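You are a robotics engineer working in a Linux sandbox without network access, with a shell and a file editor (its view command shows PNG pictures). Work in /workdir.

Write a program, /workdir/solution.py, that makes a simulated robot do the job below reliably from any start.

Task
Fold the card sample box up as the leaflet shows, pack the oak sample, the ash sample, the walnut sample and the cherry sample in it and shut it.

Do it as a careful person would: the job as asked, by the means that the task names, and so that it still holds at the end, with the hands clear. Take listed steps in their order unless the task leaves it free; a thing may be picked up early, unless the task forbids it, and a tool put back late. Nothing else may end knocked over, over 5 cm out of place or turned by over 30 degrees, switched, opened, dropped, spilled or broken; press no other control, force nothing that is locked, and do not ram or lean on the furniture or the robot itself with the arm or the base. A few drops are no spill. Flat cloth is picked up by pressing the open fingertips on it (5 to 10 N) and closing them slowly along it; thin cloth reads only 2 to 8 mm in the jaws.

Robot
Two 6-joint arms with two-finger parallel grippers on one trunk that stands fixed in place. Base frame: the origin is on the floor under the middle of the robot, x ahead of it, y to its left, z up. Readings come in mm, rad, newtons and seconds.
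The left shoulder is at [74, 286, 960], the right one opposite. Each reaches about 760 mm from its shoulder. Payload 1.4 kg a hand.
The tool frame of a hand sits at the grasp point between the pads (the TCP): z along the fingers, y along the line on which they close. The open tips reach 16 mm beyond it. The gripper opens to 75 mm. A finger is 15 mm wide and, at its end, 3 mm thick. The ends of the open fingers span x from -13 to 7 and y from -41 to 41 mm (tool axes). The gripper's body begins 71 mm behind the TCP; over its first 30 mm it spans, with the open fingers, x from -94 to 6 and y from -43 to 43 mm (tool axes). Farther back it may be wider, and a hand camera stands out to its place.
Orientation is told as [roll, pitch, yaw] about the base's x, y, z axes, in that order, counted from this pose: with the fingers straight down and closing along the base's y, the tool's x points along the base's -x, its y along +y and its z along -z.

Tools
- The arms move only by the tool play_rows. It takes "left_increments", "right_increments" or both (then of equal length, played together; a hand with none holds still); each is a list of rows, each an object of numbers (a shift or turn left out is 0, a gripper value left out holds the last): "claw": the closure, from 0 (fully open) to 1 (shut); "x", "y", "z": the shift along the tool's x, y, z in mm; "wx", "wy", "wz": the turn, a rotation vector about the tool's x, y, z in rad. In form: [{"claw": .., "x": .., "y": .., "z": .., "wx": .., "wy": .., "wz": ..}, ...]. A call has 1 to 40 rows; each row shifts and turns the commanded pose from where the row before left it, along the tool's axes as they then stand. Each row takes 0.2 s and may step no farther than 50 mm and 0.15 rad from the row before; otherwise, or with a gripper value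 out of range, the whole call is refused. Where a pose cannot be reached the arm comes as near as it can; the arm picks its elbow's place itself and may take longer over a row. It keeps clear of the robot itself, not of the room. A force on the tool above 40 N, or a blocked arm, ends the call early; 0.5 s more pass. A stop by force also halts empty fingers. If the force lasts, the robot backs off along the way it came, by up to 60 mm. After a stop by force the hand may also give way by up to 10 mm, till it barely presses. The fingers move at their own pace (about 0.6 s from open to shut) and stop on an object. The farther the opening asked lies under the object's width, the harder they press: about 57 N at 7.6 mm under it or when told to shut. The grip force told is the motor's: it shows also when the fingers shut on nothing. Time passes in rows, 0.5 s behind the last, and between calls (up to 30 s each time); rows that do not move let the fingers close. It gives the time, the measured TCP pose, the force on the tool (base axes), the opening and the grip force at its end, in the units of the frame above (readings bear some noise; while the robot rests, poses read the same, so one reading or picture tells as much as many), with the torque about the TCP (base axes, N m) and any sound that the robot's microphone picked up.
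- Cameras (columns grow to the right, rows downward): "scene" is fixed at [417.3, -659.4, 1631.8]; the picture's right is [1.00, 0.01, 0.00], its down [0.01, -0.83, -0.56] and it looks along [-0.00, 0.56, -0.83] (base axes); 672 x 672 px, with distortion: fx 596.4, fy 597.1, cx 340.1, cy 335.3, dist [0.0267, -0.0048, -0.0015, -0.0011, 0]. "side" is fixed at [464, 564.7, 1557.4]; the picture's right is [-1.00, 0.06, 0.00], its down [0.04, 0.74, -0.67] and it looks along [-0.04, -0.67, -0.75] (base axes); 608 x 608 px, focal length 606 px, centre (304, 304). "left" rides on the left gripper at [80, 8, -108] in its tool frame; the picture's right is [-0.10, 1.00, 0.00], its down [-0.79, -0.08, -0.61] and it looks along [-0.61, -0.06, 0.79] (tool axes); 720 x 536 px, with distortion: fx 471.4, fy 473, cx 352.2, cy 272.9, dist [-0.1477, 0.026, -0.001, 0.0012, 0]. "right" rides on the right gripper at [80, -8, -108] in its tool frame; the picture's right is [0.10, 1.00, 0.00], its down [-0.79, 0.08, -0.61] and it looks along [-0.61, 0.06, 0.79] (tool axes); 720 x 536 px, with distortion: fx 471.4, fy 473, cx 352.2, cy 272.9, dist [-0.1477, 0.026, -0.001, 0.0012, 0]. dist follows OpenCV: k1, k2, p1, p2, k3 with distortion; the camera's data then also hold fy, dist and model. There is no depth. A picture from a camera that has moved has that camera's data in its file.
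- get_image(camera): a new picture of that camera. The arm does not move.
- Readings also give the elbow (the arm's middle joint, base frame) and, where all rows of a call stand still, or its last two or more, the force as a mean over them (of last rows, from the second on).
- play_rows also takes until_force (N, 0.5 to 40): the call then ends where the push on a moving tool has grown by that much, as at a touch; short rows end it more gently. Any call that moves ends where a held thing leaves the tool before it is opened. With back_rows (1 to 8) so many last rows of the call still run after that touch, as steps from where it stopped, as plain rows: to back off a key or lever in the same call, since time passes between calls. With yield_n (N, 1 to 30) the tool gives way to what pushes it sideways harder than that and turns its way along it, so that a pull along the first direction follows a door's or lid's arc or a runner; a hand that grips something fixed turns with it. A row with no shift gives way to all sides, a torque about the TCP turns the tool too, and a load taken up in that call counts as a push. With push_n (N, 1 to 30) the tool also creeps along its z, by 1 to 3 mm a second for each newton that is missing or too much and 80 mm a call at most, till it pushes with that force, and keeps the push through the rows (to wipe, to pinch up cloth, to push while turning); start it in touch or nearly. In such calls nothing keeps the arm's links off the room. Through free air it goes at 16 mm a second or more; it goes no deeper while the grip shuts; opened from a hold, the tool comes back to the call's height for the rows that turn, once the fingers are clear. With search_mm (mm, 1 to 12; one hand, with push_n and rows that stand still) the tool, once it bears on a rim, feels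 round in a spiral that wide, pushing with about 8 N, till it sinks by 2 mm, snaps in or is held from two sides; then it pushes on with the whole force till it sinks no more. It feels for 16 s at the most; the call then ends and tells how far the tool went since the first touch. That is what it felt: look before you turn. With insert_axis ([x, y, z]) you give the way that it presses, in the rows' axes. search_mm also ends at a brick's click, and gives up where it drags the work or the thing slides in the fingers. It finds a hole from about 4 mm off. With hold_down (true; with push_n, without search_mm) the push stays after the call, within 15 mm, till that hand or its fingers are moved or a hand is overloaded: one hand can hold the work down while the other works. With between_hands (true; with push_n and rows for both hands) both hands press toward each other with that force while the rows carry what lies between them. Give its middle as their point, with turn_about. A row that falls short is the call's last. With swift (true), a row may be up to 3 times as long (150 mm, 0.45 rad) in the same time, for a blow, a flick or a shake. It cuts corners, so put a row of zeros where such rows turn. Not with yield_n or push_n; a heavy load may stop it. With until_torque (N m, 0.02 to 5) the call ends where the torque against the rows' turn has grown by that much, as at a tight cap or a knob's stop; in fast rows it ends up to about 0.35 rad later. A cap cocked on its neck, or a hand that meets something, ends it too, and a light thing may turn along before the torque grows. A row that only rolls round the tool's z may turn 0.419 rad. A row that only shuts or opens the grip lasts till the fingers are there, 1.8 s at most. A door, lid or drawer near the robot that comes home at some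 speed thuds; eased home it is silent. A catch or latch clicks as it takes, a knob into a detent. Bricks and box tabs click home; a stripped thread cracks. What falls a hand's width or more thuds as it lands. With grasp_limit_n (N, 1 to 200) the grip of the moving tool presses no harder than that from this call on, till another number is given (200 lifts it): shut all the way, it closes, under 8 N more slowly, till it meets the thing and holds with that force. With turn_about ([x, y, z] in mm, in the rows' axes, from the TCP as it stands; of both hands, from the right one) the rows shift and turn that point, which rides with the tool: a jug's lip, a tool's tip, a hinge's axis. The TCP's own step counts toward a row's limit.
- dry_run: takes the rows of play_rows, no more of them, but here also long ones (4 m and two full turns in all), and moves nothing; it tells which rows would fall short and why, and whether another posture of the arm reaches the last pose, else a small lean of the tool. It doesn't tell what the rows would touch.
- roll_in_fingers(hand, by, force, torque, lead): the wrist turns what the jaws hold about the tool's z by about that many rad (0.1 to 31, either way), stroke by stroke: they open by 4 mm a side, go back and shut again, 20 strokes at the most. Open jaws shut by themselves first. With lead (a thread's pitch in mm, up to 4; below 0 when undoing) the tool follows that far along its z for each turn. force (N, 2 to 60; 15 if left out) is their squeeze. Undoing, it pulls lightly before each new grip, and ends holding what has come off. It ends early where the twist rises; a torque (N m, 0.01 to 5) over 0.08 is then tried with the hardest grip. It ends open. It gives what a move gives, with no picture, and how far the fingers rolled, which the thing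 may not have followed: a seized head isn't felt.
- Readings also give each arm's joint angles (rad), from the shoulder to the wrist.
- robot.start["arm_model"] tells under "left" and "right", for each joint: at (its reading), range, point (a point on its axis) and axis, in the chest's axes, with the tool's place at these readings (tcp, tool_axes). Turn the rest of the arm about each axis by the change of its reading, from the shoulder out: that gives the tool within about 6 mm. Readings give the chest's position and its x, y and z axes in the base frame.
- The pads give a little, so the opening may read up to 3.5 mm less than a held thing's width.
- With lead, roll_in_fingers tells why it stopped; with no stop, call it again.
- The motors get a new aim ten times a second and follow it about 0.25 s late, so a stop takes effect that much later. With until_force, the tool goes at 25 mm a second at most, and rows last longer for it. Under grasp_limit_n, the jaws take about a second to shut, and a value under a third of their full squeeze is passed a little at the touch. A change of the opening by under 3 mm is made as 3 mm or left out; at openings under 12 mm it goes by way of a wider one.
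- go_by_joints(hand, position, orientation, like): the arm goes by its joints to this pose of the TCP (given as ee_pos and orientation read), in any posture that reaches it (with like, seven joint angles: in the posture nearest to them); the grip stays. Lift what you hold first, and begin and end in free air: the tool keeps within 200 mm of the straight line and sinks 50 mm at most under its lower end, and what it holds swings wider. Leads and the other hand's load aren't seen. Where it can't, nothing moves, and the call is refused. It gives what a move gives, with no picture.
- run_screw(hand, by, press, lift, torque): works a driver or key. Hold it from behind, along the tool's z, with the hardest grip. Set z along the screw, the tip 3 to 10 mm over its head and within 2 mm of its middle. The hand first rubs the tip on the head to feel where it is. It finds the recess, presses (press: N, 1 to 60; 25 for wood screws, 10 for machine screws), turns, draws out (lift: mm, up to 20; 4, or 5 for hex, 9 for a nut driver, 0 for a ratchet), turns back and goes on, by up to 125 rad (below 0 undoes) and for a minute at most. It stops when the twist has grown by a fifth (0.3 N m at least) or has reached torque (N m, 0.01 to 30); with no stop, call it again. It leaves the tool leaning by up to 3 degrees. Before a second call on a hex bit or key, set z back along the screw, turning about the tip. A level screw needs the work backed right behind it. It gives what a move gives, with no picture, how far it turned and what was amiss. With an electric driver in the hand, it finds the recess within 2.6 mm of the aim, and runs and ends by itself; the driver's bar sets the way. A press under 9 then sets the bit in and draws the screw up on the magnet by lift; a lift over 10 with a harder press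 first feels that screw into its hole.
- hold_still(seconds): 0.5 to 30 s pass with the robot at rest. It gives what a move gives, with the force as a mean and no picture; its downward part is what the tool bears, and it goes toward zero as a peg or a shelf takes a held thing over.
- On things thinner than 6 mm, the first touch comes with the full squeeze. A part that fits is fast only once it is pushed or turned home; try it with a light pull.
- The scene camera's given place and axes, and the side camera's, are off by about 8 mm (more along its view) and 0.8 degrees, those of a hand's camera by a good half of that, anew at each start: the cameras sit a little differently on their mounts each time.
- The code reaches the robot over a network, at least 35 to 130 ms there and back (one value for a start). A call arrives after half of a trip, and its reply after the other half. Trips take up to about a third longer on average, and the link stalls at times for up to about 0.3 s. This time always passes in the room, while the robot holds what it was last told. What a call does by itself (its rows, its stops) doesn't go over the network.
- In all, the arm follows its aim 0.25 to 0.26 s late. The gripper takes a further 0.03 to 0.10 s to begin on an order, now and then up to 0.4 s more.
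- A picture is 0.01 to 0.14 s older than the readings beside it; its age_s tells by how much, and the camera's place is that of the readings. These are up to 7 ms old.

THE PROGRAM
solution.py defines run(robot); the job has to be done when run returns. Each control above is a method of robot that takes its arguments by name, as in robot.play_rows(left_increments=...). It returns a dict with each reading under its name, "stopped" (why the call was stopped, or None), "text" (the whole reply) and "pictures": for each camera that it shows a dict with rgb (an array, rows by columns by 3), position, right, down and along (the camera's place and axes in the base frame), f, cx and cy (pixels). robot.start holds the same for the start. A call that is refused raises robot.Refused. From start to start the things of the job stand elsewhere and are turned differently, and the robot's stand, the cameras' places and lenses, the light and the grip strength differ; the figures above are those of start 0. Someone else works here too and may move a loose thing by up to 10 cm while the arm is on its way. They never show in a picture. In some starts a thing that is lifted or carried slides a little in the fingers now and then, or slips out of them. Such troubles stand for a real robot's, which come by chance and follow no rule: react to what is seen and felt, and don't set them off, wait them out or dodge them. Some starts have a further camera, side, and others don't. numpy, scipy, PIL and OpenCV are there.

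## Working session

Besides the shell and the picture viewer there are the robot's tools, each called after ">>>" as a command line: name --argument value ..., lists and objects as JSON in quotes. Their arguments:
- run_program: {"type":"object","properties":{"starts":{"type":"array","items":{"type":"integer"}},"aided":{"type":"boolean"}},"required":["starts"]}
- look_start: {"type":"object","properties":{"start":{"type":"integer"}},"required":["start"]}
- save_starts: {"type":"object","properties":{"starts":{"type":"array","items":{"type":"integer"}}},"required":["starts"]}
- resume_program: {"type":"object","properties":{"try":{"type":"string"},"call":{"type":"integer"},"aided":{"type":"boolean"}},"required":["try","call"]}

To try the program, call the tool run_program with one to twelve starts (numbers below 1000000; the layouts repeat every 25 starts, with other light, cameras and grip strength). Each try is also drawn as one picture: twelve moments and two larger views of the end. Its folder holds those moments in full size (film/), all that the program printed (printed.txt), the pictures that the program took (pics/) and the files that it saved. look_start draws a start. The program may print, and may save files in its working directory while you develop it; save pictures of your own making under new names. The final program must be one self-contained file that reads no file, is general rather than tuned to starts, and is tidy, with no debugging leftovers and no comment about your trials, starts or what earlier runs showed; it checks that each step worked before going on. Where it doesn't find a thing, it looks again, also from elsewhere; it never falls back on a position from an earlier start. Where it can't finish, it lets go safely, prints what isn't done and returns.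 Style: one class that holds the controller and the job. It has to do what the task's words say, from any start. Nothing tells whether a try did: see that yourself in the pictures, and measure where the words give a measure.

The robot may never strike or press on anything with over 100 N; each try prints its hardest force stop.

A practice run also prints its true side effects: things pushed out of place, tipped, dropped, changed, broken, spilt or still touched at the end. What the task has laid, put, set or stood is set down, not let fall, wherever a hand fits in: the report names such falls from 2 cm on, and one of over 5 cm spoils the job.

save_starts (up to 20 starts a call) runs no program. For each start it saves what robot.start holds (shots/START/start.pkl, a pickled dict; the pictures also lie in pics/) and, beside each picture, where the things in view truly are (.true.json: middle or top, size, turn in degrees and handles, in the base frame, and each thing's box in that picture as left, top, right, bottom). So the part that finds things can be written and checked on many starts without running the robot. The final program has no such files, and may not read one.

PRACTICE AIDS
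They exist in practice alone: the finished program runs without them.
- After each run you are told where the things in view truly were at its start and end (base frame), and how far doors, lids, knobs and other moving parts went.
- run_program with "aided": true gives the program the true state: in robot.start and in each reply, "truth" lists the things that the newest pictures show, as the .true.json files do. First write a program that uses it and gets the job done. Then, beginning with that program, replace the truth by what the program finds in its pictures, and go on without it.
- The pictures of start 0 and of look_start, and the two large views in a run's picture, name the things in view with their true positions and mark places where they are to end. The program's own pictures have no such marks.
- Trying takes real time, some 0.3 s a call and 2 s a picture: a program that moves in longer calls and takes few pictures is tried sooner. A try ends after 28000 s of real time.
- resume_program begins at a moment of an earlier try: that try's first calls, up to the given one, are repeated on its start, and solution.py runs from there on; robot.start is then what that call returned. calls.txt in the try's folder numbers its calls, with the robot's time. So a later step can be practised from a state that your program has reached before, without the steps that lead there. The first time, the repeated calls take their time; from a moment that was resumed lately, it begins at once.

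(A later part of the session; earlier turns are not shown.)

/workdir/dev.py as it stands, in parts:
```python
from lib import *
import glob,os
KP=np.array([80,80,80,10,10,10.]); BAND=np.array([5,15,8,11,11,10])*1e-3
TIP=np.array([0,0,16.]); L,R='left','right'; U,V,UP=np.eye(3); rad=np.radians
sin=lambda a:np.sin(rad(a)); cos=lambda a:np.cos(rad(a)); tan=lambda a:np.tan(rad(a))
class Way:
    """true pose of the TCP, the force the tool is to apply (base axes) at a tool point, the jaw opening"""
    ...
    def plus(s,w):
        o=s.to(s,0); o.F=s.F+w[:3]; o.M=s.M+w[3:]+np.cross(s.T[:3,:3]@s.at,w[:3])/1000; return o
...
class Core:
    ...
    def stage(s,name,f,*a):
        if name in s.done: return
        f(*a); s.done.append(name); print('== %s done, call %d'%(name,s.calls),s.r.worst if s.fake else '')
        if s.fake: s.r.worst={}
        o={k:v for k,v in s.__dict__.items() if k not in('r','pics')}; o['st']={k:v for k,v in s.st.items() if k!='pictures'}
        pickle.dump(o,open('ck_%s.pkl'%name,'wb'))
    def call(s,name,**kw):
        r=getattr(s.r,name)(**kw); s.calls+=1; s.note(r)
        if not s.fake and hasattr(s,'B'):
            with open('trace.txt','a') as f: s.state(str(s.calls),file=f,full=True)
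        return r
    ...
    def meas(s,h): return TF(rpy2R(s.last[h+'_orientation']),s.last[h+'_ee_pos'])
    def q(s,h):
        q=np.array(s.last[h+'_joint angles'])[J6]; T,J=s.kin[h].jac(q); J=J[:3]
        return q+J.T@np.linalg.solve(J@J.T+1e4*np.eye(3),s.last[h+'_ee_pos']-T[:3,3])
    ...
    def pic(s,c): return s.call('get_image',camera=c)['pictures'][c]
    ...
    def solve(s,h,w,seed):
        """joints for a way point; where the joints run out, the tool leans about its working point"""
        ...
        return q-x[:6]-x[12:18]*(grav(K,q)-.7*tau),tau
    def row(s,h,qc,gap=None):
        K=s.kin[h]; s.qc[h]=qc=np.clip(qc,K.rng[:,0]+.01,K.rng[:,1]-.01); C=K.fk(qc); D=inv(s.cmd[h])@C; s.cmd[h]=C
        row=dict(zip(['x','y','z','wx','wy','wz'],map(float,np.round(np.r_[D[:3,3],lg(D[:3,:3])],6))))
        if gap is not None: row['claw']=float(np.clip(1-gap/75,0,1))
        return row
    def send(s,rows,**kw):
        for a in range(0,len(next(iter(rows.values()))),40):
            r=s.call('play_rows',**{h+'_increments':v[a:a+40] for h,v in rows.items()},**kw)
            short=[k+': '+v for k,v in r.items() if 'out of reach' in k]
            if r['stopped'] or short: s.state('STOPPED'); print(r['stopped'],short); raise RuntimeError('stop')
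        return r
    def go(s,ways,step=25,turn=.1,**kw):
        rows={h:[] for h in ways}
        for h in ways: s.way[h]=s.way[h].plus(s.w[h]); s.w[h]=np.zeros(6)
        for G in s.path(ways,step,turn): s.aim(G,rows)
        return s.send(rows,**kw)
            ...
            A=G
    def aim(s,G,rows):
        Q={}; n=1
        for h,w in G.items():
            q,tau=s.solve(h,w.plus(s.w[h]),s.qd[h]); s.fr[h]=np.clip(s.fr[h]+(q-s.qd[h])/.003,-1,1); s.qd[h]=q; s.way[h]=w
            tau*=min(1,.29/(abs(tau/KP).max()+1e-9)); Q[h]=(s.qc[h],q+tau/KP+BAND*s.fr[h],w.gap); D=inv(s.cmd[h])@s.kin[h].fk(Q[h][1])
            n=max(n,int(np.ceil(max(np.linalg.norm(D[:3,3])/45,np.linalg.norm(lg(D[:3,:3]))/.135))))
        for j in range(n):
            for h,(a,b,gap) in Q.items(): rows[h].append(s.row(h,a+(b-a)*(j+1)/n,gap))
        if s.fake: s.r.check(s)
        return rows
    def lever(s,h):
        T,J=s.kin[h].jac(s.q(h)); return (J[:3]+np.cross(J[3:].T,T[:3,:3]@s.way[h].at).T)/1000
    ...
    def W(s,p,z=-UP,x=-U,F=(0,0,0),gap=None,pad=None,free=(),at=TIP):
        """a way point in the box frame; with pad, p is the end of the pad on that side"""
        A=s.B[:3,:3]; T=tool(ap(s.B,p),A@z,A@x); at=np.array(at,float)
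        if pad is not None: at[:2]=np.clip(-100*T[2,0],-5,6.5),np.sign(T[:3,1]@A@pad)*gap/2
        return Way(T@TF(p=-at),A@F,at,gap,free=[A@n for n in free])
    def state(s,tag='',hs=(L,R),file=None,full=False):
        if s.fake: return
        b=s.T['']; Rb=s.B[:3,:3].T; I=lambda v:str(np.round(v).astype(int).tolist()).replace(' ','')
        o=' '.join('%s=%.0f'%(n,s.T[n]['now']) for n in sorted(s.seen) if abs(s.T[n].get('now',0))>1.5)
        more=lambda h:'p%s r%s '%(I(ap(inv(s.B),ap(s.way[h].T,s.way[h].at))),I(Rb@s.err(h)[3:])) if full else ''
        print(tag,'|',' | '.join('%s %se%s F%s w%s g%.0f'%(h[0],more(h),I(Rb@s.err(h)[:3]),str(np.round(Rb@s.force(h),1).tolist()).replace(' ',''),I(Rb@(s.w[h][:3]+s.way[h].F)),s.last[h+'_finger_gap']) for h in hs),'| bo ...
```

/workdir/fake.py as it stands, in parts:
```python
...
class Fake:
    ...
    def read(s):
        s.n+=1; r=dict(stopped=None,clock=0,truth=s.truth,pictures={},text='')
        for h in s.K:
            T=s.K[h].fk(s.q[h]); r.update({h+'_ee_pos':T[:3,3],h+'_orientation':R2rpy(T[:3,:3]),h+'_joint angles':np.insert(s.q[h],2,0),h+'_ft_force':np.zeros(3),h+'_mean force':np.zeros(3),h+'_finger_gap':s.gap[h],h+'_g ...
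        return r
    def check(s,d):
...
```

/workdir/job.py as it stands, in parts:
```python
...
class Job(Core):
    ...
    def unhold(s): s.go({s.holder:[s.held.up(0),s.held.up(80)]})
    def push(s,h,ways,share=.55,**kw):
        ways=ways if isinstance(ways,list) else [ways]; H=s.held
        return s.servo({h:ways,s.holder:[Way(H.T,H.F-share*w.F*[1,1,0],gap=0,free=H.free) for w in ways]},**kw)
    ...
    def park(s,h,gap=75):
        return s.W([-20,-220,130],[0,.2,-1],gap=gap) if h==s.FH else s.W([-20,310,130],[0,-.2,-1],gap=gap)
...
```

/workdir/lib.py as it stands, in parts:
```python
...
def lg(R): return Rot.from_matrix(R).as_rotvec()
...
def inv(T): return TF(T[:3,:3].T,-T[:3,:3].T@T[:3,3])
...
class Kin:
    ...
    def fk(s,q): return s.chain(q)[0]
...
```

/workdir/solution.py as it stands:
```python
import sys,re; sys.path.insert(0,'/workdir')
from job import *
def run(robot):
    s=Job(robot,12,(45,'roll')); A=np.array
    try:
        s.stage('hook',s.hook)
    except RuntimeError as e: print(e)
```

```bash
cd /workdir; cat job.py; cat fake.py; cat tr.sh
```

```text
from dev import *
from model import frames,PAN
EDGES=np.array([(x,y*np.interp(z,[-34,-10,16],[16.5,7,2.4]),z) for z in np.arange(16,-35,-2.5) for x in(6.5,-5-(16-z)*.93) for y in(1,-1)])
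class Job(Core):
    FH,LH=R,L
    def ang(s,n,guess=0): return guess if s.fake else s.T[n]['now']
    def tipway(s,h,p,F=(0,0,0),free=()):
        d=(p-s.kin[h].pt[0])*[1,1,0]; r=np.linalg.norm(d); d/=r
        return Way(tool(p,d*tan(np.clip((r-370)/4.5,0,50))-UP,-d)@TF(p=-TIP),F,gap=0,free=free)
    def drag(s,B1,N=10,mu=.4):
        s.B=B0=s.box(); pts={s.LH:[0,285,3],s.FH:[0,-152,3]}
        w=lambda h,B,dz=0,F=(0,0,0),free=():s.tipway(h,ap(B,pts[h])+dz*UP,F,free)
        s.go({h:[w(h,B0,60),w(h,B0,8)] for h in pts}); s.servo({h:w(h,B0,0,-N*UP,[UP]) for h in pts},extra=0)
        D={h:unit(ap(B1,p)-ap(B0,p)) for h,p in pts.items()}
        s.servo({h:[w(h,lerp(B0,B1,t),0,N*(mu*D[h]-UP),[UP]) for t in np.linspace(0,1,4)] for h in pts},step=10); s.B=B1; s.state('dragged')
        if s.fake: s.T[''].update(centre=B1[:3,3]+UP,yaw=np.degrees(lg(B1[:3,:3])[2]))
        s.go({h:[w(h,B1,0,-N*UP),w(h,B1),w(h,B1,70)] for h in pts},step=15)
    def place(s):
        s.B=s.box(); s.joints({s.LH:s.tipway(s.LH,ap(s.B,[0,285,150])),s.FH:s.tipway(s.FH,ap(s.B,[0,-152,150]))}); s.pic('scene')
        for k in range(3):
            G=TF(rv([0,0,rad(3)]),[384,-115,740]); D=inv(G)@s.box()
            if np.linalg.norm(D[:3,3])<6 and abs(D[1,0])<.02: break
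            s.drag(G)
    def hold(s,h,p,N=20):
        w=lambda dz,n=0:s.W([p[0],p[1],3+dz],np.r_[p[2:4],-1],np.array([cos(p[4]),sin(p[4]),0]),F=-n*UP,gap=0,free=[UP] if n else [])
        s.go({h:[w(80),w(8)]}); s.go({h:w(0,N)},step=4); s.holder=h
        T=s.true(h); s.held=Way(TF(s.way[h].T[:3,:3],T[:3,3]+(T[:3,:3]-s.way[h].T[:3,:3])@TIP),-N*UP,gap=0,free=[UP]); s.way[h]=s.held
    def unhold(s): s.go({s.holder:[s.held.up(0),s.held.up(80)]})
    def push(s,h,ways,share=.55,**kw):
        ways=ways if isinstance(ways,list) else [ways]; H=s.held
        return s.servo({h:ways,s.holder:[Way(H.T,H.F-share*w.F*[1,1,0],gap=0,free=H.free) for w in ways]},**kw)
    def fold(s,h,c,o,x,Lp,top,tilt=0,a0=16,lean=5.5,deep=10,extra=8):
        """take the raised edge of a panel (hinge through c, outward o, length Lp) on the outer pad and push it over"""
        rt=lambda a:(o*cos(a)+UP*sin(a),UP*cos(a)-o*sin(a))
        def P(p,a=0,F=(0,0,0)):
            k=np.interp(a,[20,90],[tilt/3,tilt]); z=-UP*cos(lean)-o*sin(lean)
            return s.W(p,z*cos(k)-x*sin(k),x*cos(k)+z*sin(k),F,75,o)
        e=c+Lp*rt(a0)[0]; e[2]=3
        s.go({h:[P(e+o*9+65*UP),P(e+o*9+8*UP)]}); s.servo({h:P(e+o*8)}); W=[P(e,0,-5*o)]
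        for a in np.linspace(a0,top,int((top-a0)/8)+1)[1:]:
            r,t=rt(a); p=c+Lp*r-1.5*t-deep*UP if a<83 else c+(Lp-deep)*r-np.interp(a,[100,170],[1.5,2])*t
            W.append(P(p,a,np.interp(a,[135,150],[3.5,extra])*t if a>83 else -np.interp(a,[30,60],[5,3.5])*o+np.interp(a,[20,45],[1.5,0])*UP))
        s.push(h,W,step=9); s.state(' bent')
        back=[P(c+(Lp-deep)*rt(a)[0]-4*rt(a)[1],90) for a in np.linspace(top-20,105,3)]; p=c+o*22+UP*(Lp-6)
        s.go({h:back+[P(p,90),P(p+25*UP,90)]}); s.state(' free',[])
    def side(s,sg):
        s.B=s.box(); x=sg*V; park=s.W([sg*60,-130,80],[0,.35,-1],x=x,gap=75); s.go({s.FH:[s.W([sg*60,-130,90],[0,.35,-1],gap=75),park]})
        s.hold(s.LH,[-42,20,.12,-.92,135] if sg>0 else [20,55,.29,-.7,198],19); s.B=s.box()
        s.fold(s.FH,np.array([sg*91.6,-20 if sg>0 else -32,1.5]),sg*U,x,47.8,153,-sg*29); s.go({s.FH:park}); s.unhold()
    def pinch(s,h,c,o,x,Lp,top=42,N=27,squeeze=16):
        """break a crease with one hand: one tip bears on the panel behind it, the other pad takes the edge"""
        s.B=s.box(); dd=67-Lp; p=np.r_[c[:2],3]-dd*o
        def P(a,gap=None,N=0,cmd=None,dz=0,share=1):
            e=np.array([dd+Lp*cos(a),Lp*sin(a)-3]); phi=np.degrees(np.arctan2(e[1],e[0]))
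            w=s.W(p+dz*UP,o*sin(phi)-UP*cos(phi),x,gap=gap or np.hypot(*e),pad=-o)
            return Way(w.T,-N*UP,w.at*[0,share,1],cmd)
        s.go({h:[P(0,75,0,75,60),P(0,75,0,75,8)]},grasp_limit_n=200); s.go({h:P(0,75,10,share=0)},step=4)
        s.go({h:P(0,75,N,share=.65)}); s.go({h:[P(0,None,N,0,share=.65)]*6},grasp_limit_n=squeeze); log=[]
        for a in np.linspace(0,top,int(top/7)+1)[1:]:
            s.go({h:P(a,None,N)},turn=.025); log.append('%.0f/%.0f'%(s.last[h+'_finger_gap'],s.last[h+'_grasp_force']))
        s.state(' bent '+' '.join(log),[h])
        s.go({h:[P(top,None,N,75)]+[P(top,75,N,75)]*2+[P(top,75,0,75),P(top,75,0,75,30),P(0,75,0,75,90)]})
    def park(s,h,gap=75):
        return s.W([-20,-220,130],[0,.2,-1],gap=gap) if h==s.FH else s.W([-20,310,130],[0,-.2,-1],gap=gap)
    def crease(s):
        s.B=s.box(); s.go({h:s.park(h) for h in(L,R)}); s.pic('scene'); A=np.array
        s.pinch(s.FH,A([91.6,-20,0]),U,V,47.8,48); s.go({s.FH:s.W([0,-60,110])})
        s.pinch(s.FH,A([-91.6,-20,0]),-U,-V,47.8,43); s.go({s.FH:s.W([0,-60,110])})
        s.pinch(s.FH,A([0,-128,0]),-V,-U,49.4,64); s.go({s.FH:s.park(s.FH)})
        s.pinch(s.LH,A([87,211,0]),U,V,40,50); s.go({s.LH:s.W([0,211,110])})
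        s.pinch(s.LH,A([-87,211,0]),-U,V,40,50); s.go({s.LH:s.W([0,211,110])})
        s.pinch(s.LH,A([0,267.6,0]),V,-U,40.7,50); s.go({s.LH:s.park(s.LH)}); s.pic('scene'); s.state('creased',[])
    def touch(s,name,ang,pt,lean,F=0,off=0):
        """the shut fingers, with their tip at this point of a panel, against its outer face"""
        T=frames(ang)[name]; w=s.W(ap(T,[*pt,0]),np.r_[lean[:2],-1],np.array([cos(lean[2]),sin(lean[2]),0]),F*T[:3,2],0); A=s.B@T
        Q=ap(inv(A)@w.T,EDGES); poly=np.float32(PAN[name][3]); near=[cv2.pointPolygonTest(poly,(float(a),float(b)),True)>-1 for a,b,_ in Q]
        w.T=TF(p=-(Q[near,2].max()+off)*A[:3,2])@w.T; return w
    def earways(s,sg,end,lean,top=152,n=13):
        k='lr'[sg>0]; name=k+'bf'[end<0]+'e'
        ang=lambda a:{k+'s':np.interp(a,[110,150],[87,79]),name:a}
        P=lambda a,F=0,off=0:s.touch(name,ang(a),(sg*119,end*113),lean,F,off)
        return P(-28,0,4),[P(a,np.interp(a,[-20,10],[0,1])) for a in np.linspace(-15,top,n)],[P(a,0,2) for a in np.linspace(top-20,70,4)]+[P(65,0,4)],ang
    def ears(s,end,cfg):
        h,g=(s.FH,s.LH) if end<0 else (s.LH,s.FH); s.B=s.box(); s.go({k:s.park(k,0) for k in(h,g)}); s.hold(g,cfg[0],12)
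        for sg,lean in zip((1,-1),cfg[1:]):
            s.B=s.box(); a,b,c,_=s.earways(sg,end,lean); s.go({h:[a.up(60),a.up(25)]}); s.servo({h:a},step=13)
            s.push(h,b,step=12); s.state(' bent'); s.go({h:c+[c[-1].up(55)]}); s.state(' free',[])
        if end>0: s.go({h:s.park(h,0)}); s.unhold(); return
        for sg,lean in zip((-1,1),cfg[:0:-1]):
            k='lr'[sg>0]+'s'; P=lambda a,F=0:s.touch(k,{k:a},(sg*124,-45),lean,F)
            s.go({h:[P(62).up(55),P(62)]}); s.push(h,[P(75),P(92,2)]); s.state(' upright'); s.go({h:[P(75),P(75).up(55)]}); s.state(' free',[])
    def rollways(s,u=0):
        chain=lambda T:dict(zip(('fw','wt','iw'),[np.interp(T,[22,65,108,155,180,270],y) for y in([0,25,55,85,91,91],[0,8,15,28,42,89],[22,32,38,42,47,90])]))
        def P(T,gap,F):
            A=frames(chain(T))['iw']; l=np.interp(T,[60,110,180,210,240],[40,30,27,15,0]); z=V*sin(l)-UP*cos(l)
            if gap: return s.W(ap(A,[u,-161,0]),z,-U,F*A[:3,2],gap,V)
            w=s.touch('iw',chain(T),(u,-167),(0,tan(l),180),F); w.T[2,3]+=max(744-ap(w.T,TIP)[2],0); return w
        first=s.W([u,-184,4],V*sin(40)-UP*cos(40),gap=0)
        return first,[s.W([u,-171,4],V*sin(40)-UP*cos(40),gap=0)]+[P(T,0,1.5) for T in(45,60,75,90,100)],[P(T,np.interp(T,[100,120,180,210,240],[20,46,44,39,28]),2) for T in np.arange(110,241,10)]
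    def roll(s):
        h,g=s.FH,s.LH; s.B=s.box()
        a,b,c=s.rollways(); s.go({h:[a.up(70),a.up(12)]},grasp_limit_n=200); s.servo({h:a}); t=lambda:s.state(' ',[h])
        s.push(h,b,step=12,extra=0); t()
        for k in range(0,len(c),3): s.push(h,c[k:k+3],step=12,extra=0,cap=6); t()
        for gap in(20,12,7,0): s.go({h:[s.W([0,-73.2,19],gap=gap)]*3}); t()
        s.go({h:[s.W([0,-73.2,19],gap=40)]*3+[s.W([0,-73.2,80],gap=40),s.park(h)]}); s.unhold(); s.go({g:s.park(g)}); s.pic('scene'); s.state('rolled',[])
    def hookways(s,u=0):
        chain=lambda T:dict(zip(('fw','wt','iw'),[np.interp(T,[120,134,160,180,210,240,270],y) for y in([40,53,75,86,89,90,90],[7,7,8,12,16,22,70],[73,74,77,82,105,128,110])]))
        def P(T,F=0):
            A=frames(chain(T)); b=ap(A['iw'],[u,-163,0]); l=np.interp(T,[180,210,240],[30,17,3]); d=V*cos(l)+UP*sin(l); n=A['fw'][:3,2]
            gap=np.clip((b-ap(A['fw'],[u,-100,-1]))@n/(d@n),12,70)+np.interp(T,[150,180],[6,0])
            return s.W(b,V*sin(l)-UP*cos(l),-U,F*A['iw'][:3,2],gap,V)
        return P(120),[P(T,np.interp(T,[130,180],[1,4])) for T in np.arange(130,241,10)]
    def hook(s):
        h,g=s.FH,s.LH; s.B=s.box(); s.go({k:s.park(k,0) for k in(h,g)}); s.hold(g,[4,42,.11,-.45,172],14); s.B=s.box()
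        a,c=s.hookways(); s.go({h:[a.up(40),a]}); t=lambda:s.state(' ',[h]); print([round(w.gap) for w in c])
        for k in range(0,len(c),3): s.push(h,c[k:k+3],step=12,extra=0,cap=6); t()
        s.push(h,s.W([0,-69,22],gap=18),cap=6); t()
        for gap in(12,7,0): s.go({h:[s.W([0,-73.2,22],gap=gap)]*3}); t()
        for l in(-8,-16): s.go({h:[s.W([0,-73.2,20],V*sin(l)-UP*cos(l),gap=0)]*2}); t()
        s.go({h:[s.W([0,-73.2,20],gap=0)]+[s.W([0,-73.2,19],gap=40)]*3+[s.W([0,-73.2,80],gap=40),s.park(h)]}); s.unhold(); s.go({g:s.park(g)}); s.pic('scene'); s.state('rolled',[])
from lib import *
import model,geo0,sys,runpy,os
class Refused(Exception): pass
class Fake:
    Refused=Refused
    def __init__(s,i):
        s.start=pickle.load(open(f'/workdir/shots/{i}/start.pkl','rb')); s.truth=list(geo0.truth(i).values()); s.start['truth']=s.truth
        s.K={h:Kin(s.start,h) for h in('left','right')}; s.q={h:np.array(s.start[h+'_joint angles'])[J6] for h in s.K}
        s.cmd={h:s.K[h].fk(s.q[h]) for h in s.K}; s.gap={h:75. for h in s.K}; s.n=0
    def set(s,qc,T):
        s.q=dict(qc); s.cmd={h:s.K[h].fk(s.q[h]) for h in s.K}; s.truth=list(T.values())
    def read(s):
        s.n+=1; r=dict(stopped=None,clock=0,truth=s.truth,pictures={},text='')
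        for h in s.K:
            T=s.K[h].fk(s.q[h]); r.update({h+'_ee_pos':T[:3,3],h+'_orientation':R2rpy(T[:3,:3]),h+'_joint angles':np.insert(s.q[h],2,0),h+'_ft_force':np.zeros(3),h+'_mean force':np.zeros(3),h+'_finger_gap':s.gap[h],h+'_grasp_force':0})
        return r
    def check(s,d):
        A={h:model.arm(s.K[h],d.qd[h]+d.X[h][:6],h,s.gap[h]) for h in s.K}; o=[]
        x=model.dist(A['left'],A['right'],22)
        if x[0]<22: o.append(('arms',x[0],x[1:]))
        C={h:model.arm(s.K[h],d.qc[h],h,s.gap[h]) for h in s.K}; x=model.dist(C['left'],C['right'],30)
        if x[0]<30: o.append(('cmd arms',x[0],x[1:]))
        for h in s.K:
            x=model.dist(C[h][:-2],[model.boxpts((-100,-470,780),(140,470,830))],42)
            if x[0]<42: o.append((h+' plate',x[0],x[1]))
            z=min((a[:,2].min()-740,i) for i,a in enumerate(A[h]) if i not in(0,5))
            if z[0]<8: o.append((h+' table',*z))
            m=np.minimum(d.qc[h]-s.K[h].rng[:,0],s.K[h].rng[:,1]-d.qc[h])
            if m.min()<.04: o.append((h+' limit',m.min()*100,m.argmin()+1))
        for k,v,i in o:
            if k not in s.worst or v<s.worst[k][0]: s.worst[k]=(round(v),i,'call %d'%d.calls)
    worst={}
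    def go_by_joints(s,hand,position,orientation,like=None):
        s.cmd[hand]=TF(rpy2R(orientation),position); s.q[hand],e=model.solve(hand,s.cmd[hand]); return s.read()
    def play_rows(s,**kw):
        for h in s.K:
            for w in kw.get(h+'_increments',[]):
                p=[w.get(k,0) for k in 'xyz']; a=[w.get('w'+k,0) for k in 'xyz']
                if np.linalg.norm(p)>50 or np.linalg.norm(a)>.15: print('   [call %d row too long]'%s.n,h,np.linalg.norm(p),np.linalg.norm(a))
                s.cmd[h]=s.cmd[h]@TF(rv(a),p); s.q[h],e=s.K[h].ik(s.cmd[h],s.q[h])
                if 'claw' in w: s.gap[h]=75*(1-w['claw'])
        return s.read()
    def hold_still(s,seconds): return s.read()
    def get_image(s,camera): return dict(pictures=s.start['pictures'],truth=s.truth)
if __name__=='__main__':
    r=Fake(int(sys.argv[1])); os.chdir('/tmp'); runpy.run_path('/workdir/solution.py')['run'](r)
#!/bin/bash
# tr.sh FROM TO [l|r] : trace of the last run
d=$(ls -d /workdir/runs/* | tail -1)
awk -F' \\| ' -v a=$1 -v b=$2 -v h=$3 '$1+0>=a && $1+0<=b {if(h=="l")print $1,$2,$4; else if(h=="r")print $1,$3,$4; else print}' $d/trace.txt
```

```bash
cd /workdir; ls runs | tail -5; d=$(ls -d runs/* | tail -1); ls $d; cat $d/printed.txt; ./tr.sh 368 420 r | tail -40; ls start0/pics
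```

```text
042_start12
043_start12
044_start12
045_start12
046_start12
calls.txt
film
film.png
pics
printed.txt
solution.py
trace.txt
[41, 40, 41, 40, 40, 40, 38, 36, 34, 30, 26, 22]
  | r e[0,-1,-1] F[0.3,1.4,-1.5] w[0,0,-1] g39 | box [0,0,1] 5  fw=66 iw=76 lbe=83 lfe=85 ls=83 rbe=81 rfe=84 rs=81 wt=7
  | r e[0,-3,-4] F[-0.2,1.8,-3.5] w[0,0,-2] g39 | box [0,0,1] 5  fw=82 iw=94 lbe=83 lfe=88 ls=83 rbe=81 rfe=89 rs=81 wt=10
  | r e[0,-1,2] F[0.1,-0.6,-1.5] w[0,0,-4] g34 | box [0,0,1] 5  fw=86 iw=107 lbe=83 lfe=89 ls=84 rbe=81 rfe=89 rs=84 wt=11
STOPPED | l e[1,-7,6] F[1.1,-0.5,-16.2] w[0,0,-14] g0 | r e[0,2,3] F[-0.3,-1.4,-4.4] w[0,-1,-4] g23 | box [0,0,2] 5  fw=90 iw=125 lbe=83 lfe=90 ls=86 rbe=81 rfe=90 rs=86 wt=17
stopped in row 1 (right hand): the held thing left the tool; the commanded pose is now the measured one []
stop
369 r p[-20,-220,130] r[0,0,0] e[-4,0,-1] F[0.5,-0.4,3.8] w[0,0,0] g0 box [0,0,2] 5  fw=53 iw=74 lfe=83 lff=17 llw=20 rfe=82 rlw=16 wt=7
370 r p[-20,-220,130] r[0,0,0] e[-4,0,-1] F[0.5,-0.4,3.7] w[0,0,0] g0 box [0,0,2] 5  fw=53 iw=74 lbe=83 lfe=83 ls=84 rbe=81 rfe=82 rs=82
371 r p[-20,-220,130] r[0,0,0] e[-4,0,-1] F[0.5,-0.4,3.7] w[0,0,0] g0 box [0,0,1] 5  fw=53 iw=74 lbe=83 lfe=83 ls=84 rbe=81 rfe=82 rs=82
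372 r p[0,-103,65] r[0,0,0] e[0,2,1] F[0.1,0.8,-0.9] w[0,0,0] g42 box [0,0,1] 5  fw=53 iw=74 lbe=83 lfe=83 ls=84 rbe=81 rfe=82 rs=82 wt=7
373 r p[0,-98,67] r[0,0,0] e[0,3,-1] F[0.2,0.3,0.4] w[0,0,0] g42 box [0,0,1] 5  fw=53 iw=74 lbe=83 lfe=83 ls=84 rbe=81 rfe=82 rs=82 wt=7
374 r p[0,-93,69] r[0,0,0] e[-1,2,-1] F[0.3,0.6,-0.1] w[0,0,0] g42 box [0,0,1] 5  fw=53 iw=74 lbe=83 lfe=83 ls=84 rbe=81 rfe=82 rs=82 wt=7
375 r p[0,-82,70] r[0,0,0] e[0,-1,-1] F[0.2,1.3,-1.2] w[0,0,0] g39 box [0,0,1] 5  fw=58 iw=75 lbe=83 lfe=84 ls=84 rbe=81 rfe=83 rs=82 wt=7
376 r p[0,-71,69] r[0,0,0] e[0,-1,-1] F[0.3,1.4,-1.5] w[0,0,-1] g39 box [0,0,1] 5  fw=66 iw=76 lbe=83 lfe=85 ls=83 rbe=81 rfe=84 rs=81 wt=7
377 r p[0,-61,67] r[0,0,0] e[0,-2,-1] F[0.1,1.7,-2.4] w[0,0,-1] g39 box [0,0,1] 5  fw=73 iw=80 lbe=83 lfe=86 ls=83 rbe=81 rfe=86 rs=81 wt=8
378 r p[0,-54,63] r[0,0,0] e[0,-3,-2] F[-0.1,2.2,-3.4] w[0,0,-2] g39 box [0,0,1] 5  fw=77 iw=87 lbe=83 lfe=87 ls=83 rbe=81 rfe=87 rs=81 wt=9
379 r p[0,-47,58] r[-1,0,0] e[0,-3,-4] F[-0.2,1.8,-3.5] w[0,0,-2] g39 box [0,0,1] 5  fw=82 iw=94 lbe=83 lfe=88 ls=83 rbe=81 rfe=89 rs=81 wt=10
380 r p[0,-47,55] r[0,0,0] e[0,-1,-3] F[-0.3,0.6,-3.3] w[0,0,-2] g40 box [0,0,1] 5  fw=85 iw=94 lbe=83 lfe=89 ls=83 rbe=81 rfe=92 rs=81 wt=10
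381 r p[0,-46,52] r[0,0,0] e[0,-2,0] F[-0.2,0.4,-2.8] w[0,-1,-1] g40 box [0,0,1] 5  fw=86 iw=94 lbe=83 lfe=89 ls=83 rbe=81 rfe=93 rs=81 wt=10
382 r p[0,-46,49] r[0,0,0] e[0,-1,1] F[-0.0,0.1,-2.6] w[0,-1,-1] g37 box [0,0,1] 5  fw=85 iw=97 lbe=83 lfe=89 ls=83 rbe=81 rfe=92 rs=82 wt=10
383 r p[0,-47,47] r[0,-1,0] e[0,-1,2] F[0.3,-0.5,-1.3] w[0,-1,-2] g37 box [0,0,1] 5  fw=86 iw=100 lbe=83 lfe=89 ls=83 rbe=81 rfe=92 rs=83 wt=10
384 r p[0,-47,44] r[0,0,0] e[0,-1,2] F[0.3,-0.5,-1.3] w[0,0,-2] g34 box [0,0,1] 5  fw=85 iw=104 lbe=83 lfe=89 ls=83 rbe=81 rfe=89 rs=83 wt=11
385 r p[0,-48,42] r[0,-1,0] e[0,-1,2] F[0.1,-0.6,-1.5] w[0,0,-3] g34 box [0,0,1] 5  fw=86 iw=107 lbe=83 lfe=89 ls=84 rbe=81 rfe=89 rs=84 wt=11
386 r p[0,-49,39] r[0,-1,0] e[0,0,3] F[-0.2,-0.4,-2.7] w[0,0,-3] g29 box [0,0,1] 5  fw=88 iw=112 lbe=83 lfe=89 ls=84 rbe=81 rfe=89 rs=84 wt=11
387 r p[0,-50,37] r[0,0,0] e[0,1,-1] F[-0.5,-0.4,-4.4] w[0,0,-4] g28 box [0,0,1] 5  fw=89 iw=119 lbe=83 lfe=90 ls=85 rbe=81 rfe=90 rs=85 wt=12
388 r p[0,-51,35] r[0,0,0] e[0,0,0] F[-0.5,-0.8,-3.7] w[0,-1,-4] g26 box [0,0,1] 5  fw=90 iw=122 lbe=83 lfe=90 ls=85 rbe=81 rfe=90 rs=85 wt=14
389 r p[0,-53,33] r[0,0,0] e[0,1,2] F[-0.4,-1.2,-3.5] w[0,-1,-3] g25 box [0,0,1] 5  fw=90 iw=122 lbe=83 lfe=90 ls=85 rbe=81 rfe=90 rs=85 wt=15
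390 r p[0,-55,31] r[1,0,0] e[0,2,3] F[-0.3,-1.4,-4.4] w[0,-1,-4] g23 box [0,0,2] 5  fw=90 iw=125 lbe=83 lfe=90 ls=86 rbe=81 rfe=90 rs=86 wt=17
000_left.json
000_left.png
000_right.json
000_right.png
000_scene.json
000_scene.png
000_side.json
000_side.png
```

View /workdir/start0/pics/000_scene.png

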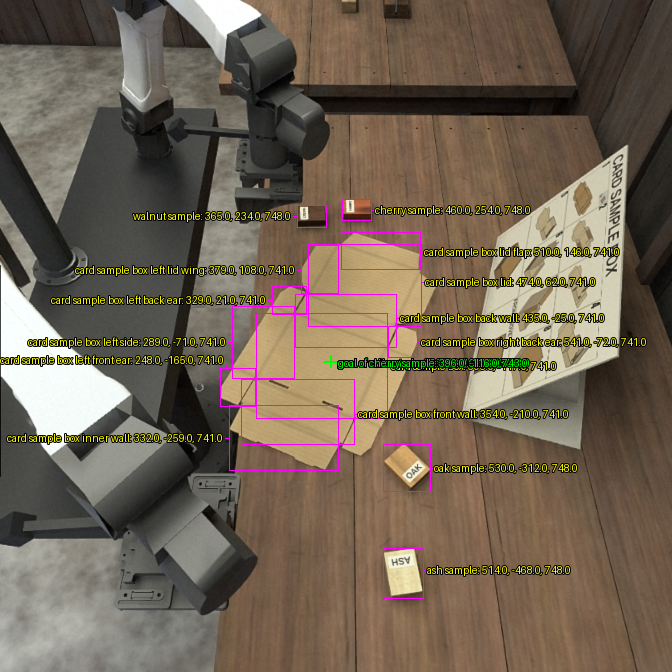

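```bash
cd /workdir; python3 - <<'E'
s=open('dev.py').read()
a=s.index("    def row(s,h,qc,gap=None):"); b=s.index("    def go(s,ways")
s=s[:a]+'''    def send(s,plan,**kw):
        """plan: per hand a list of (commanded joints, gap)"""
        k=0; N=len(next(iter(plan.values())))
        while k<N:
            rows={h:[] for h in plan}; idx=[]
            while k<N and len(idx)<34:
                n=1
                for h in plan:
                    D=inv(s.cmd[h])@s.kin[h].fk(plan[h][k][0]); n=max(n,int(np.ceil(max(np.linalg.norm(D[:3,3])/45,np.linalg.norm(lg(D[:3,:3]))/.135))))
                for h in plan:
                    a=s.qc[h]; b,gap=plan[h][k]
                    for j in range(n):
                        s.qc[h]=a+(b-a)*(j+1)/n; C=s.kin[h].fk(s.qc[h]); D=inv(s.cmd[h])@C; s.cmd[h]=C
                        row=dict(zip(['x','y','z','wx','wy','wz'],map(float,np.round(np.r_[D[:3,3],lg(D[:3,:3])],6))))
                        if gap is not None: row['claw']=float(np.clip(1-gap/75,0,1))
                        rows[h].append(row)
                idx+=[k]*n; k+=1
            r=s.call('play_rows',**{h+'_increments':v for h,v in rows.items()},**kw)
            short=[k+': '+v for k,v in r.items() if 'out of reach' in k]
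            if r['stopped'] and 'left the tool' in r['stopped']:
                print('  (',r['stopped'][:60],')'); k=idx[int(re.search(r'row (\\d+)',r['stopped']).group(1))-1]
                for h in plan: s.cmd[h]=s.meas(h); s.qc[h]=s.q(h)
            elif r['stopped'] or short: s.state('STOPPED'); print(r['stopped'],short); raise RuntimeError('stop')
        return r
'''+s[b:]
a=s.index("    def aim(s,G,rows):"); b=s.index("    def lever(s,h):")
s=s[:a]+'''    def aim(s,G,rows):
        for h,w in G.items():
            K=s.kin[h]; q,tau=s.solve(h,w.plus(s.w[h]),s.qd[h]); s.fr[h]=np.clip(s.fr[h]+(q-s.qd[h])/.003,-1,1); s.qd[h]=q; s.way[h]=w
            tau*=min(1,.29/(abs(tau/KP).max()+1e-9)); rows[h].append((np.clip(q+tau/KP+BAND*s.fr[h],K.rng[:,0]+.01,K.rng[:,1]-.01),w.gap))
        if s.fake: s.r.check(s,{**s.qc,**{h:rows[h][-1][0] for h in G}})
        return rows
'''+s[b:]
s=s.replace("import glob,os","import glob,os,re")
open('dev.py','w').write(s)
s=open('fake.py').read()
s=s.replace("def check(s,d):","def check(s,d,qc):").replace("d.qc[h]","qc[h]")
open('fake.py','w').write(s)
s=open('job.py').read()
a=s.index("        s.push(h,s.W([0,-69,22],gap=18),cap=6); t()")
s=s[:a]+'''    def click(s):
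        h,g=s.FH,s.LH; t=lambda:s.state(' ')
        s.push(h,s.W([0,-69,22],gap=18),cap=6); t()
        for gap in(14,11,9,7,5,0): s.go({h:[s.W([0,-73.2,22],gap=gap)]*3}); t()
        s.pic('side') if 'side' in s.st.get('pictures',['side']) else 0
        s.go({h:[s.W([0,-73.2,20],gap=0)]+[s.W([0,-73.2,19],gap=40)]*3+[s.W([0,-73.2,80],gap=40),s.park(h)]}); s.unhold(); s.go({g:s.park(g)}); s.pic('scene'); s.state('rolled',[])
'''
s=s.replace("        s.pic('side') if 'side' in s.st.get('pictures',['side']) else 0\n","        s.pic(h); s.pic(g)\n")
open('job.py','w').write(s)
s=open('solution.py').read()
s=s.replace("s.stage('hook',s.hook)","s.stage('hook',s.hook); s.stage('click',s.click)")
open('solution.py','w').write(s)
E
python3 fake.py 12; head -3 runs/046_start12/calls.txt; ls shots/12/pics
```

```text
resume at call 368
[41, 40, 41, 40, 40, 40, 38, 36, 34, 30, 26, 22]
== hook done, call 391 {}
== click done, call 405 {}
1 3.3 s play_rows
2 3.4 s get_image
3 5.4 s play_rows
000_left.json
000_left.png
000_left.true.json
000_right.json
000_right.png
000_right.true.json
000_scene.json
000_scene.png
000_scene.true.json
000_side.json
000_side.png
000_side.true.json
```

>>> resume_program --try "046_start12" --call 368 --aided true

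```text
start 12: the program ran to its end; ended at 540 s after 42 calls; force stops 0; side effects: none; picture: runs/047_start12/film.png
truly, at the start (base frame, mm): card sample box middle [445.0, -132.0, 741.0], turned 14.0 degrees; oak sample middle [467.0, -399.0, 748.0], turned -169.0 degrees; card sample box inside top [445.0, -130.0, 743.0], turned 14.0 degrees; ash sample middle [367.0, -400.0, 748.0], turned 130.0 degrees; walnut sample middle [411.0, 349.0, 748.0], turned 45.0 degrees; cherry sample middle [485.0, 234.0, 748.0], turned 20.0 degrees; card sample box left side middle [333.0, -160.0, 741.0], turned to 0.0 degrees (shut 90.0, open 0.0); card sample box left front ear middle [358.0, -259.0, 741.0], turned to -0.0 degrees (shut 90.0, open 0.0); card sample box front wall middle [470.0, -229.0, 741.0], turned to -0.0 degrees (shut 90.0, open 0.0); card sample box left lid wing middle [294.0, 36.0, 741.0], turned to 0.0 degrees (shut 90.0, open 0.0); card sample box left back ear middle [308.0, -63.0, 741.0], turned to 0.0 degrees (shut 90.0, open 0.0); card sample box wall top middle [477.0, -256.0, 741.0], turned to -0.0 degrees (shut 90.0, open 0.0); card sample box inner wall middle [483.0, -282.0, 741.0], turned to 0.0 degrees (shut 90.0, open 0.0); card sample box lid middle [397.0, 59.0, 741.0], turned to 0.0 degrees (shut 90.0, open 0.0); card sample box back wall middle [420.0, -34.0, 741.0], turned to -0.0 degrees (shut 90.0, open 0.0); card sample box lid flap middle [374.0, 147.0, 741.0], turned to 0.0 degrees (shut 90.0, open 0.0)
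truly, at the end (base frame, mm): card sample box middle [391.0, -106.0, 742.0], turned 4.0 degrees; oak sample middle [467.0, -399.0, 748.0], turned -169.0 degrees; card sample box inside top [391.0, -104.0, 743.0], turned 4.0 degrees; ash sample middle [367.0, -400.0, 748.0], turned 130.0 degrees; walnut sample middle [411.0, 349.0, 748.0], turned 45.0 degrees; cherry sample middle [485.0, 234.0, 748.0], turned 20.0 degrees; card sample box lid flap middle [369.0, 179.0, 747.0], turned to 17.0 degrees (shut 90.0, open 0.0); card sample box wall top middle [399.0, -212.0, 783.0], turned to 29.5 degrees (shut 90.0, open 0.0); card sample box inner wall middle [398.0, -190.0, 796.0], turned to 74.3 degrees (shut 90.0, open 0.0); card sample box front wall middle [398.0, -197.0, 761.0], turned to 53.1 degrees (shut 90.0, open 0.0); card sample box lid middle [376.0, 90.0, 741.0], turned to -0.0 degrees (shut 90.0, open 0.0); card sample box left front ear middle [332.0, -188.0, 768.0], turned to 83.3 degrees (shut 90.0, open 0.0); card sample box left lid wing middle [271.0, 84.0, 748.0], turned to 19.5 degrees (shut 90.0, open 0.0); card sample box right front ear middle [463.0, -178.0, 769.0], turned to 81.8 degrees (shut 90.0, open 0.0); card sample box right lid wing middle [480.0, 101.0, 747.0], turned to 16.4 degrees (shut 90.0, open 0.0); card sample box back wall middle [383.0, -6.0, 742.0], turned to -0.0 degrees (shut 90.0, open 0.0)
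truly, parts that move: card sample box left side turns from 90 (shut) to 0 (open) degrees: 0 at the start, 0 to 87.7 on the way, 84.4 at the end; card sample box left front ear turns from 90 (shut) to 0 (open) degrees: -0 at the start, -0 to 90 on the way, 83.3 at the end; card sample box front wall turns from 90 (shut) to 0 (open) degrees: -0 at the start, -0 to 90.6 on the way, 53.1 at the end; card sample box left lid wing turns from 90 (shut) to 0 (open) degrees: 0 at the start, 0 to 19.5 on the way, 19.5 at the end; card sample box left back ear turns from 90 (shut) to 0 (open) degrees: 0 at the start, 0 to 82.9 on the way, 82.8 at the end; card sample box wall top turns from 90 (shut) to 0 (open) degrees: -0 at the start, -0 to 56.6 on the way, 29.5 at the end; card sample box inner wall turns from 90 (shut) to 0 (open) degrees: 0 at the start, 0 to 126.7 on the way, 74.3 at the end; card sample box lid turns from 90 (shut) to 0 (open) degrees: 0 at the start, 0 to 0 on the way, -0 at the end
[41, 40, 41, 40, 40, 40, 38, 36, 34, 30, 26, 22]
  | r e[0,0,-2] F[0.0,1.2,-1.4] w[0,0,-1] g39 | box [0,0,1] 5  fw=66 iw=78 lbe=83 lfe=85 ls=83 rbe=81 rfe=84 rs=81 wt=7
  | r e[0,-4,-3] F[-0.3,1.6,-3.2] w[0,0,-2] g39 | box [0,0,1] 5  fw=82 iw=94 lbe=83 lfe=88 ls=83 rbe=81 rfe=89 rs=81 wt=10
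  | r e[0,-1,2] F[0.1,-0.4,-2.0] w[0,0,-4] g34 | box [0,0,1] 5  fw=86 iw=107 lbe=83 lfe=89 ls=84 rbe=81 rfe=89 rs=84 wt=11
  ( stopped in row 1 (right hand): the held thing left the tool; )
  ( stopped in row 1 (right hand): the held thing left the tool; )
  | r e[-1,1,1] F[0.0,-2.2,-0.9] w[0,-2,-1] g23 | box [0,1,1] 4  fw=90 iw=127 lbe=83 lfe=90 ls=86 rbe=81 rfe=90 rs=86 wt=18
== hook done, call 393 
  | l e[1,-1,-1] F[-0.9,-1.2,-10.6] w[-1,-2,-14] g0 | r e[-2,2,7] F[0.7,0.3,-10.2] w[1,0,-6] g19 | box [0,1,1] 4  fw=90 iw=126 lbe=83 lfe=90 ls=87 rbe=81 rfe=90 rs=87 wt=28
  | l e[1,-1,-1] F[-0.9,-1.2,-10.6] w[-1,-2,-14] g0 | r e[0,3,7] F[0.0,-1.1,-3.9] w[0,0,0] g16 | box [0,1,1] 4  fw=90 iw=125 lbe=83 lfe=90 ls=87 rbe=81 rfe=90 rs=87 wt=35
  | l e[1,-1,-1] F[-0.9,-1.3,-10.8] w[-1,-2,-14] g0 | r e[0,1,7] F[0.1,-0.9,-2.4] w[0,0,0] g13 | box [0,1,1] 4  fw=90 iw=124 lbe=83 lfe=90 ls=87 rbe=81 rfe=90 rs=87 wt=44
  | l e[1,-1,-1] F[-0.9,-1.3,-10.8] w[-1,-2,-14] g0 | r e[0,0,7] F[0.0,-0.7,-2.5] w[0,0,0] g11 | box [0,1,1] 4  fw=90 iw=124 lbe=83 lfe=90 ls=87 rbe=81 rfe=90 rs=87 wt=49
  | l e[1,-1,-1] F[-0.9,-1.3,-10.8] w[-1,-2,-14] g0 | r e[0,0,6] F[0.0,-0.6,-2.1] w[0,0,0] g9 | box [0,1,1] 4  fw=91 iw=122 lbe=83 lfe=90 ls=88 rbe=81 rfe=90 rs=88 wt=55
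  | l e[1,-1,-1] F[-0.9,-1.3,-10.8] w[-1,-2,-14] g0 | r e[0,-1,6] F[0.0,-0.6,-2.1] w[0,0,0] g8 | box [0,1,1] 4  fw=91 iw=122 lbe=83 lfe=90 ls=88 rbe=81 rfe=90 rs=88 wt=56
  | l e[1,-1,-1] F[-0.9,-1.3,-10.8] w[-1,-2,-14] g0 | r e[0,-1,6] F[0.0,-0.5,-2.0] w[0,0,0] g8 | box [0,1,1] 4  fw=91 iw=122 lbe=83 lfe=90 ls=88 rbe=81 rfe=90 rs=88 wt=57
rolled |  | box [0,1,2] 4  fw=53 iw=74 lfe=83 lff=17 llw=20 rfe=82 rlw=16 wt=30
== click done, call 410
```

```bash
cd /workdir
python3 - <<'E'
s=open('job.py').read()
s+='''    def palm(s):
        h,g=s.FH,s.LH; t=lambda:s.state(' '); PALM=np.array([-94,0,-71.])
        def P(k,u,z,gap,N=0):
            w=s.W([u,-73.2,z],-UP*cos(k)-U*sin(k),gap=gap); return Way(w.T,-N*UP,PALM if N else TIP,gap,free=[UP] if N else [])
        s.go({h:[s.W([0,-69,30],gap=18)]+[s.W([0,-73.2,30],gap=12)]*3}); t()
        s.go({h:[P(10,-18,28,12),P(20,-36,28,12),P(28,-55,27,12)]},step=8); t()
        for z in(23,20,17): s.go({h:[P(28,-55,z,12)]*2}); t()
        for N in(8,14,20,25): s.go({h:[P(28,-55,18,10,N)]*3}); t()
        s.go({h:[P(28,-55,18,7,25)]*3}); t(); s.pic('side'); s.pic('scene')
        s.go({h:[P(28,-55,18,40,25)]*3+[P(28,-55,20,40),P(28,-55,80,40),s.park(h)]}); s.unhold(); s.go({g:s.park(g)}); s.pic('scene'); s.state('rolled',[])
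'''
open('job.py','w').write(s)
s=open('solution.py').read()
s=s.replace("s.stage('hook',s.hook); s.stage('click',s.click)","s.stage('palm',s.palm)").replace("(45,'roll')","(47,'hook')")
open('solution.py','w').write(s)
E
python3 fake.py 12
```

```text
resume at call 393
== palm done, call 409 {'arms': (13, (9, 4), 'call 393'), 'right leaned': (2, 77, 'call 405')}
```

>>> resume_program --try "047_start12" --call 393 --aided true

```text
start 12: the program ran to its end; ended at 542 s after 16 calls; force stops 0; side effects: none; picture: runs/048_start12/film.png
truly, at the start (base frame, mm): card sample box middle [445.0, -132.0, 741.0], turned 14.0 degrees; oak sample middle [467.0, -399.0, 748.0], turned -169.0 degrees; card sample box inside top [445.0, -130.0, 743.0], turned 14.0 degrees; ash sample middle [367.0, -400.0, 748.0], turned 130.0 degrees; walnut sample middle [411.0, 349.0, 748.0], turned 45.0 degrees; cherry sample middle [485.0, 234.0, 748.0], turned 20.0 degrees; card sample box left side middle [333.0, -160.0, 741.0], turned to 0.0 degrees (shut 90.0, open 0.0); card sample box left front ear middle [358.0, -259.0, 741.0], turned to -0.0 degrees (shut 90.0, open 0.0); card sample box front wall middle [470.0, -229.0, 741.0], turned to -0.0 degrees (shut 90.0, open 0.0); card sample box left lid wing middle [294.0, 36.0, 741.0], turned to 0.0 degrees (shut 90.0, open 0.0); card sample box left back ear middle [308.0, -63.0, 741.0], turned to 0.0 degrees (shut 90.0, open 0.0); card sample box wall top middle [477.0, -256.0, 741.0], turned to -0.0 degrees (shut 90.0, open 0.0); card sample box inner wall middle [483.0, -282.0, 741.0], turned to 0.0 degrees (shut 90.0, open 0.0); card sample box lid middle [397.0, 59.0, 741.0], turned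 to 0.0 degrees (shut 90.0, open 0.0); card sample box back wall middle [420.0, -34.0, 741.0], turned to -0.0 degrees (shut 90.0, open 0.0); card sample box lid flap middle [374.0, 147.0, 741.0], turned to 0.0 degrees (shut 90.0, open 0.0)
truly, at the end (base frame, mm): card sample box middle [386.0, -106.0, 742.0], turned 2.0 degrees; oak sample middle [467.0, -399.0, 748.0], turned -169.0 degrees; card sample box inside top [386.0, -105.0, 743.0], turned 2.0 degrees; ash sample middle [367.0, -400.0, 748.0], turned 130.0 degrees; walnut sample middle [411.0, 349.0, 748.0], turned 45.0 degrees; cherry sample middle [485.0, 234.0, 748.0], turned 20.0 degrees; card sample box lid flap middle [374.0, 180.0, 747.0], turned to 17.0 degrees (shut 90.0, open 0.0); card sample box wall top middle [391.0, -212.0, 783.0], turned to 31.1 degrees (shut 90.0, open 0.0); card sample box inner wall middle [390.0, -190.0, 795.0], turned to 74.2 degrees (shut 90.0, open 0.0); card sample box front wall middle [390.0, -197.0, 761.0], turned to 53.1 degrees (shut 90.0, open 0.0); card sample box lid middle [378.0, 90.0, 742.0], turned to -0.0 degrees (shut 90.0, open 0.0); card sample box left lid wing middle [274.0, 89.0, 748.0], turned to 19.5 degrees (shut 90.0, open 0.0); card sample box left front ear middle [325.0, -186.0, 768.0], turned to 83.3 degrees (shut 90.0, open 0.0); card sample box right front ear middle [455.0, -181.0, 769.0], turned to 81.9 degrees (shut 90.0, open 0.0); card sample box right lid wing middle [482.0, 97.0, 747.0], turned to 16.4 degrees (shut 90.0, open 0.0); card sample box back wall middle [382.0, -6.0, 742.0], turned to 0.0 degrees (shut 90.0, open 0.0)
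truly, parts that move: card sample box left side turns from 90 (shut) to 0 (open) degrees: 0 at the start, 0 to 87.8 on the way, 84.4 at the end; card sample box left front ear turns from 90 (shut) to 0 (open) degrees: -0 at the start, -0 to 90 on the way, 83.3 at the end; card sample box front wall turns from 90 (shut) to 0 (open) degrees: -0 at the start, -0 to 90.6 on the way, 53.1 at the end; card sample box left lid wing turns from 90 (shut) to 0 (open) degrees: 0 at the start, 0 to 19.5 on the way, 19.5 at the end; card sample box left back ear turns from 90 (shut) to 0 (open) degrees: 0 at the start, 0 to 82.9 on the way, 82.8 at the end; card sample box wall top turns from 90 (shut) to 0 (open) degrees: -0 at the start, -0 to 57.7 on the way, 31.1 at the end; card sample box inner wall turns from 90 (shut) to 0 (open) degrees: 0 at the start, 0 to 126.7 on the way, 74.2 at the end; card sample box lid turns from 90 (shut) to 0 (open) degrees: 0 at the start, 0 to 0 on the way, -0 at the end
  | l e[2,1,-1] F[-0.3,-0.1,-12.2] w[0,-1,-14] g0 | r e[-1,2,-1] F[0.0,-1.3,0.8] w[0,0,0] g14 | box [0,1,1] 4  fw=90 iw=124 lbe=83 lfe=90 ls=87 rbe=81 rfe=90 rs=87 wt=39
  | l e[-1,2,-1] F[-0.0,-0.3,-12.4] w[0,-1,-14] g0 | r e[45,4,2] F[-7.5,0.1,-3.8] w[0,0,0] g13 | box [-4,2,1] 3  fw=90 iw=122 lbe=83 lfe=90 ls=87 rbe=81 rfe=90 rs=87 wt=46
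  | l e[-1,2,-1] F[-0.0,-0.4,-12.5] w[0,-1,-14] g0 | r e[43,4,5] F[-7.4,0.3,-6.0] w[0,0,0] g13 | box [-4,2,1] 2  fw=90 iw=122 lbe=83 lfe=90 ls=87 rbe=81 rfe=90 rs=87 wt=46
  | l e[-1,2,-1] F[-0.0,-0.4,-12.5] w[0,-1,-14] g0 | r e[42,4,6] F[-7.5,0.3,-6.8] w[0,0,0] g13 | box [-5,2,1] 2  fw=90 iw=122 lbe=83 lfe=90 ls=88 rbe=81 rfe=90 rs=88 wt=48
  | l e[-1,2,-1] F[-0.0,-0.4,-12.5] w[0,-1,-14] g0 | r e[39,4,6] F[-7.4,0.2,-7.0] w[0,0,0] g13 | box [-5,2,1] 2  fw=90 iw=122 lbe=83 lfe=90 ls=88 rbe=81 rfe=90 rs=88 wt=49
  | l e[-1,2,-1] F[-0.0,-0.4,-12.5] w[0,-1,-14] g0 | r e[29,-1,17] F[-4.3,0.9,-14.1] w[0,0,-8] g11 | box [-5,2,1] 2  fw=90 iw=121 lbe=83 lfe=90 ls=88 rbe=81 rfe=90 rs=88 wt=54
  | l e[-1,2,-1] F[-0.0,-0.3,-12.5] w[0,-1,-14] g0 | r e[28,-1,16] F[-3.9,0.8,-20.2] w[0,0,-14] g11 | box [-5,2,1] 2  fw=90 iw=121 lbe=83 lfe=90 ls=88 rbe=81 rfe=90 rs=88 wt=55
  | l e[-1,2,-1] F[-0.0,-0.3,-12.5] w[0,-1,-14] g0 | r e[28,-1,17] F[-3.6,0.9,-26.4] w[0,0,-20] g11 | box [-5,2,1] 2  fw=90 iw=121 lbe=83 lfe=90 ls=88 rbe=81 rfe=90 rs=88 wt=55
  | l e[0,2,-1] F[-0.1,-0.3,-12.5] w[0,-1,-14] g0 | r e[27,-1,13] F[-3.4,0.9,-30.7] w[0,0,-25] g11 | box [-5,2,1] 2  fw=90 iw=121 lbe=83 lfe=90 ls=88 rbe=81 rfe=90 rs=88 wt=56
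  | l e[0,2,-1] F[-0.1,-0.3,-12.5] w[0,-1,-14] g0 | r e[27,0,13] F[-3.4,0.7,-30.9] w[0,0,-25] g9 | box [-5,2,1] 2  fw=91 iw=121 lbe=83 lfe=90 ls=88 rbe=81 rfe=90 rs=88 wt=58
rolled |  | box [-5,2,2] 2  fw=53 iw=74 lfe=83 lff=17 llw=20 rfe=82 rlw=16 wt=31
== palm done, call 409
```

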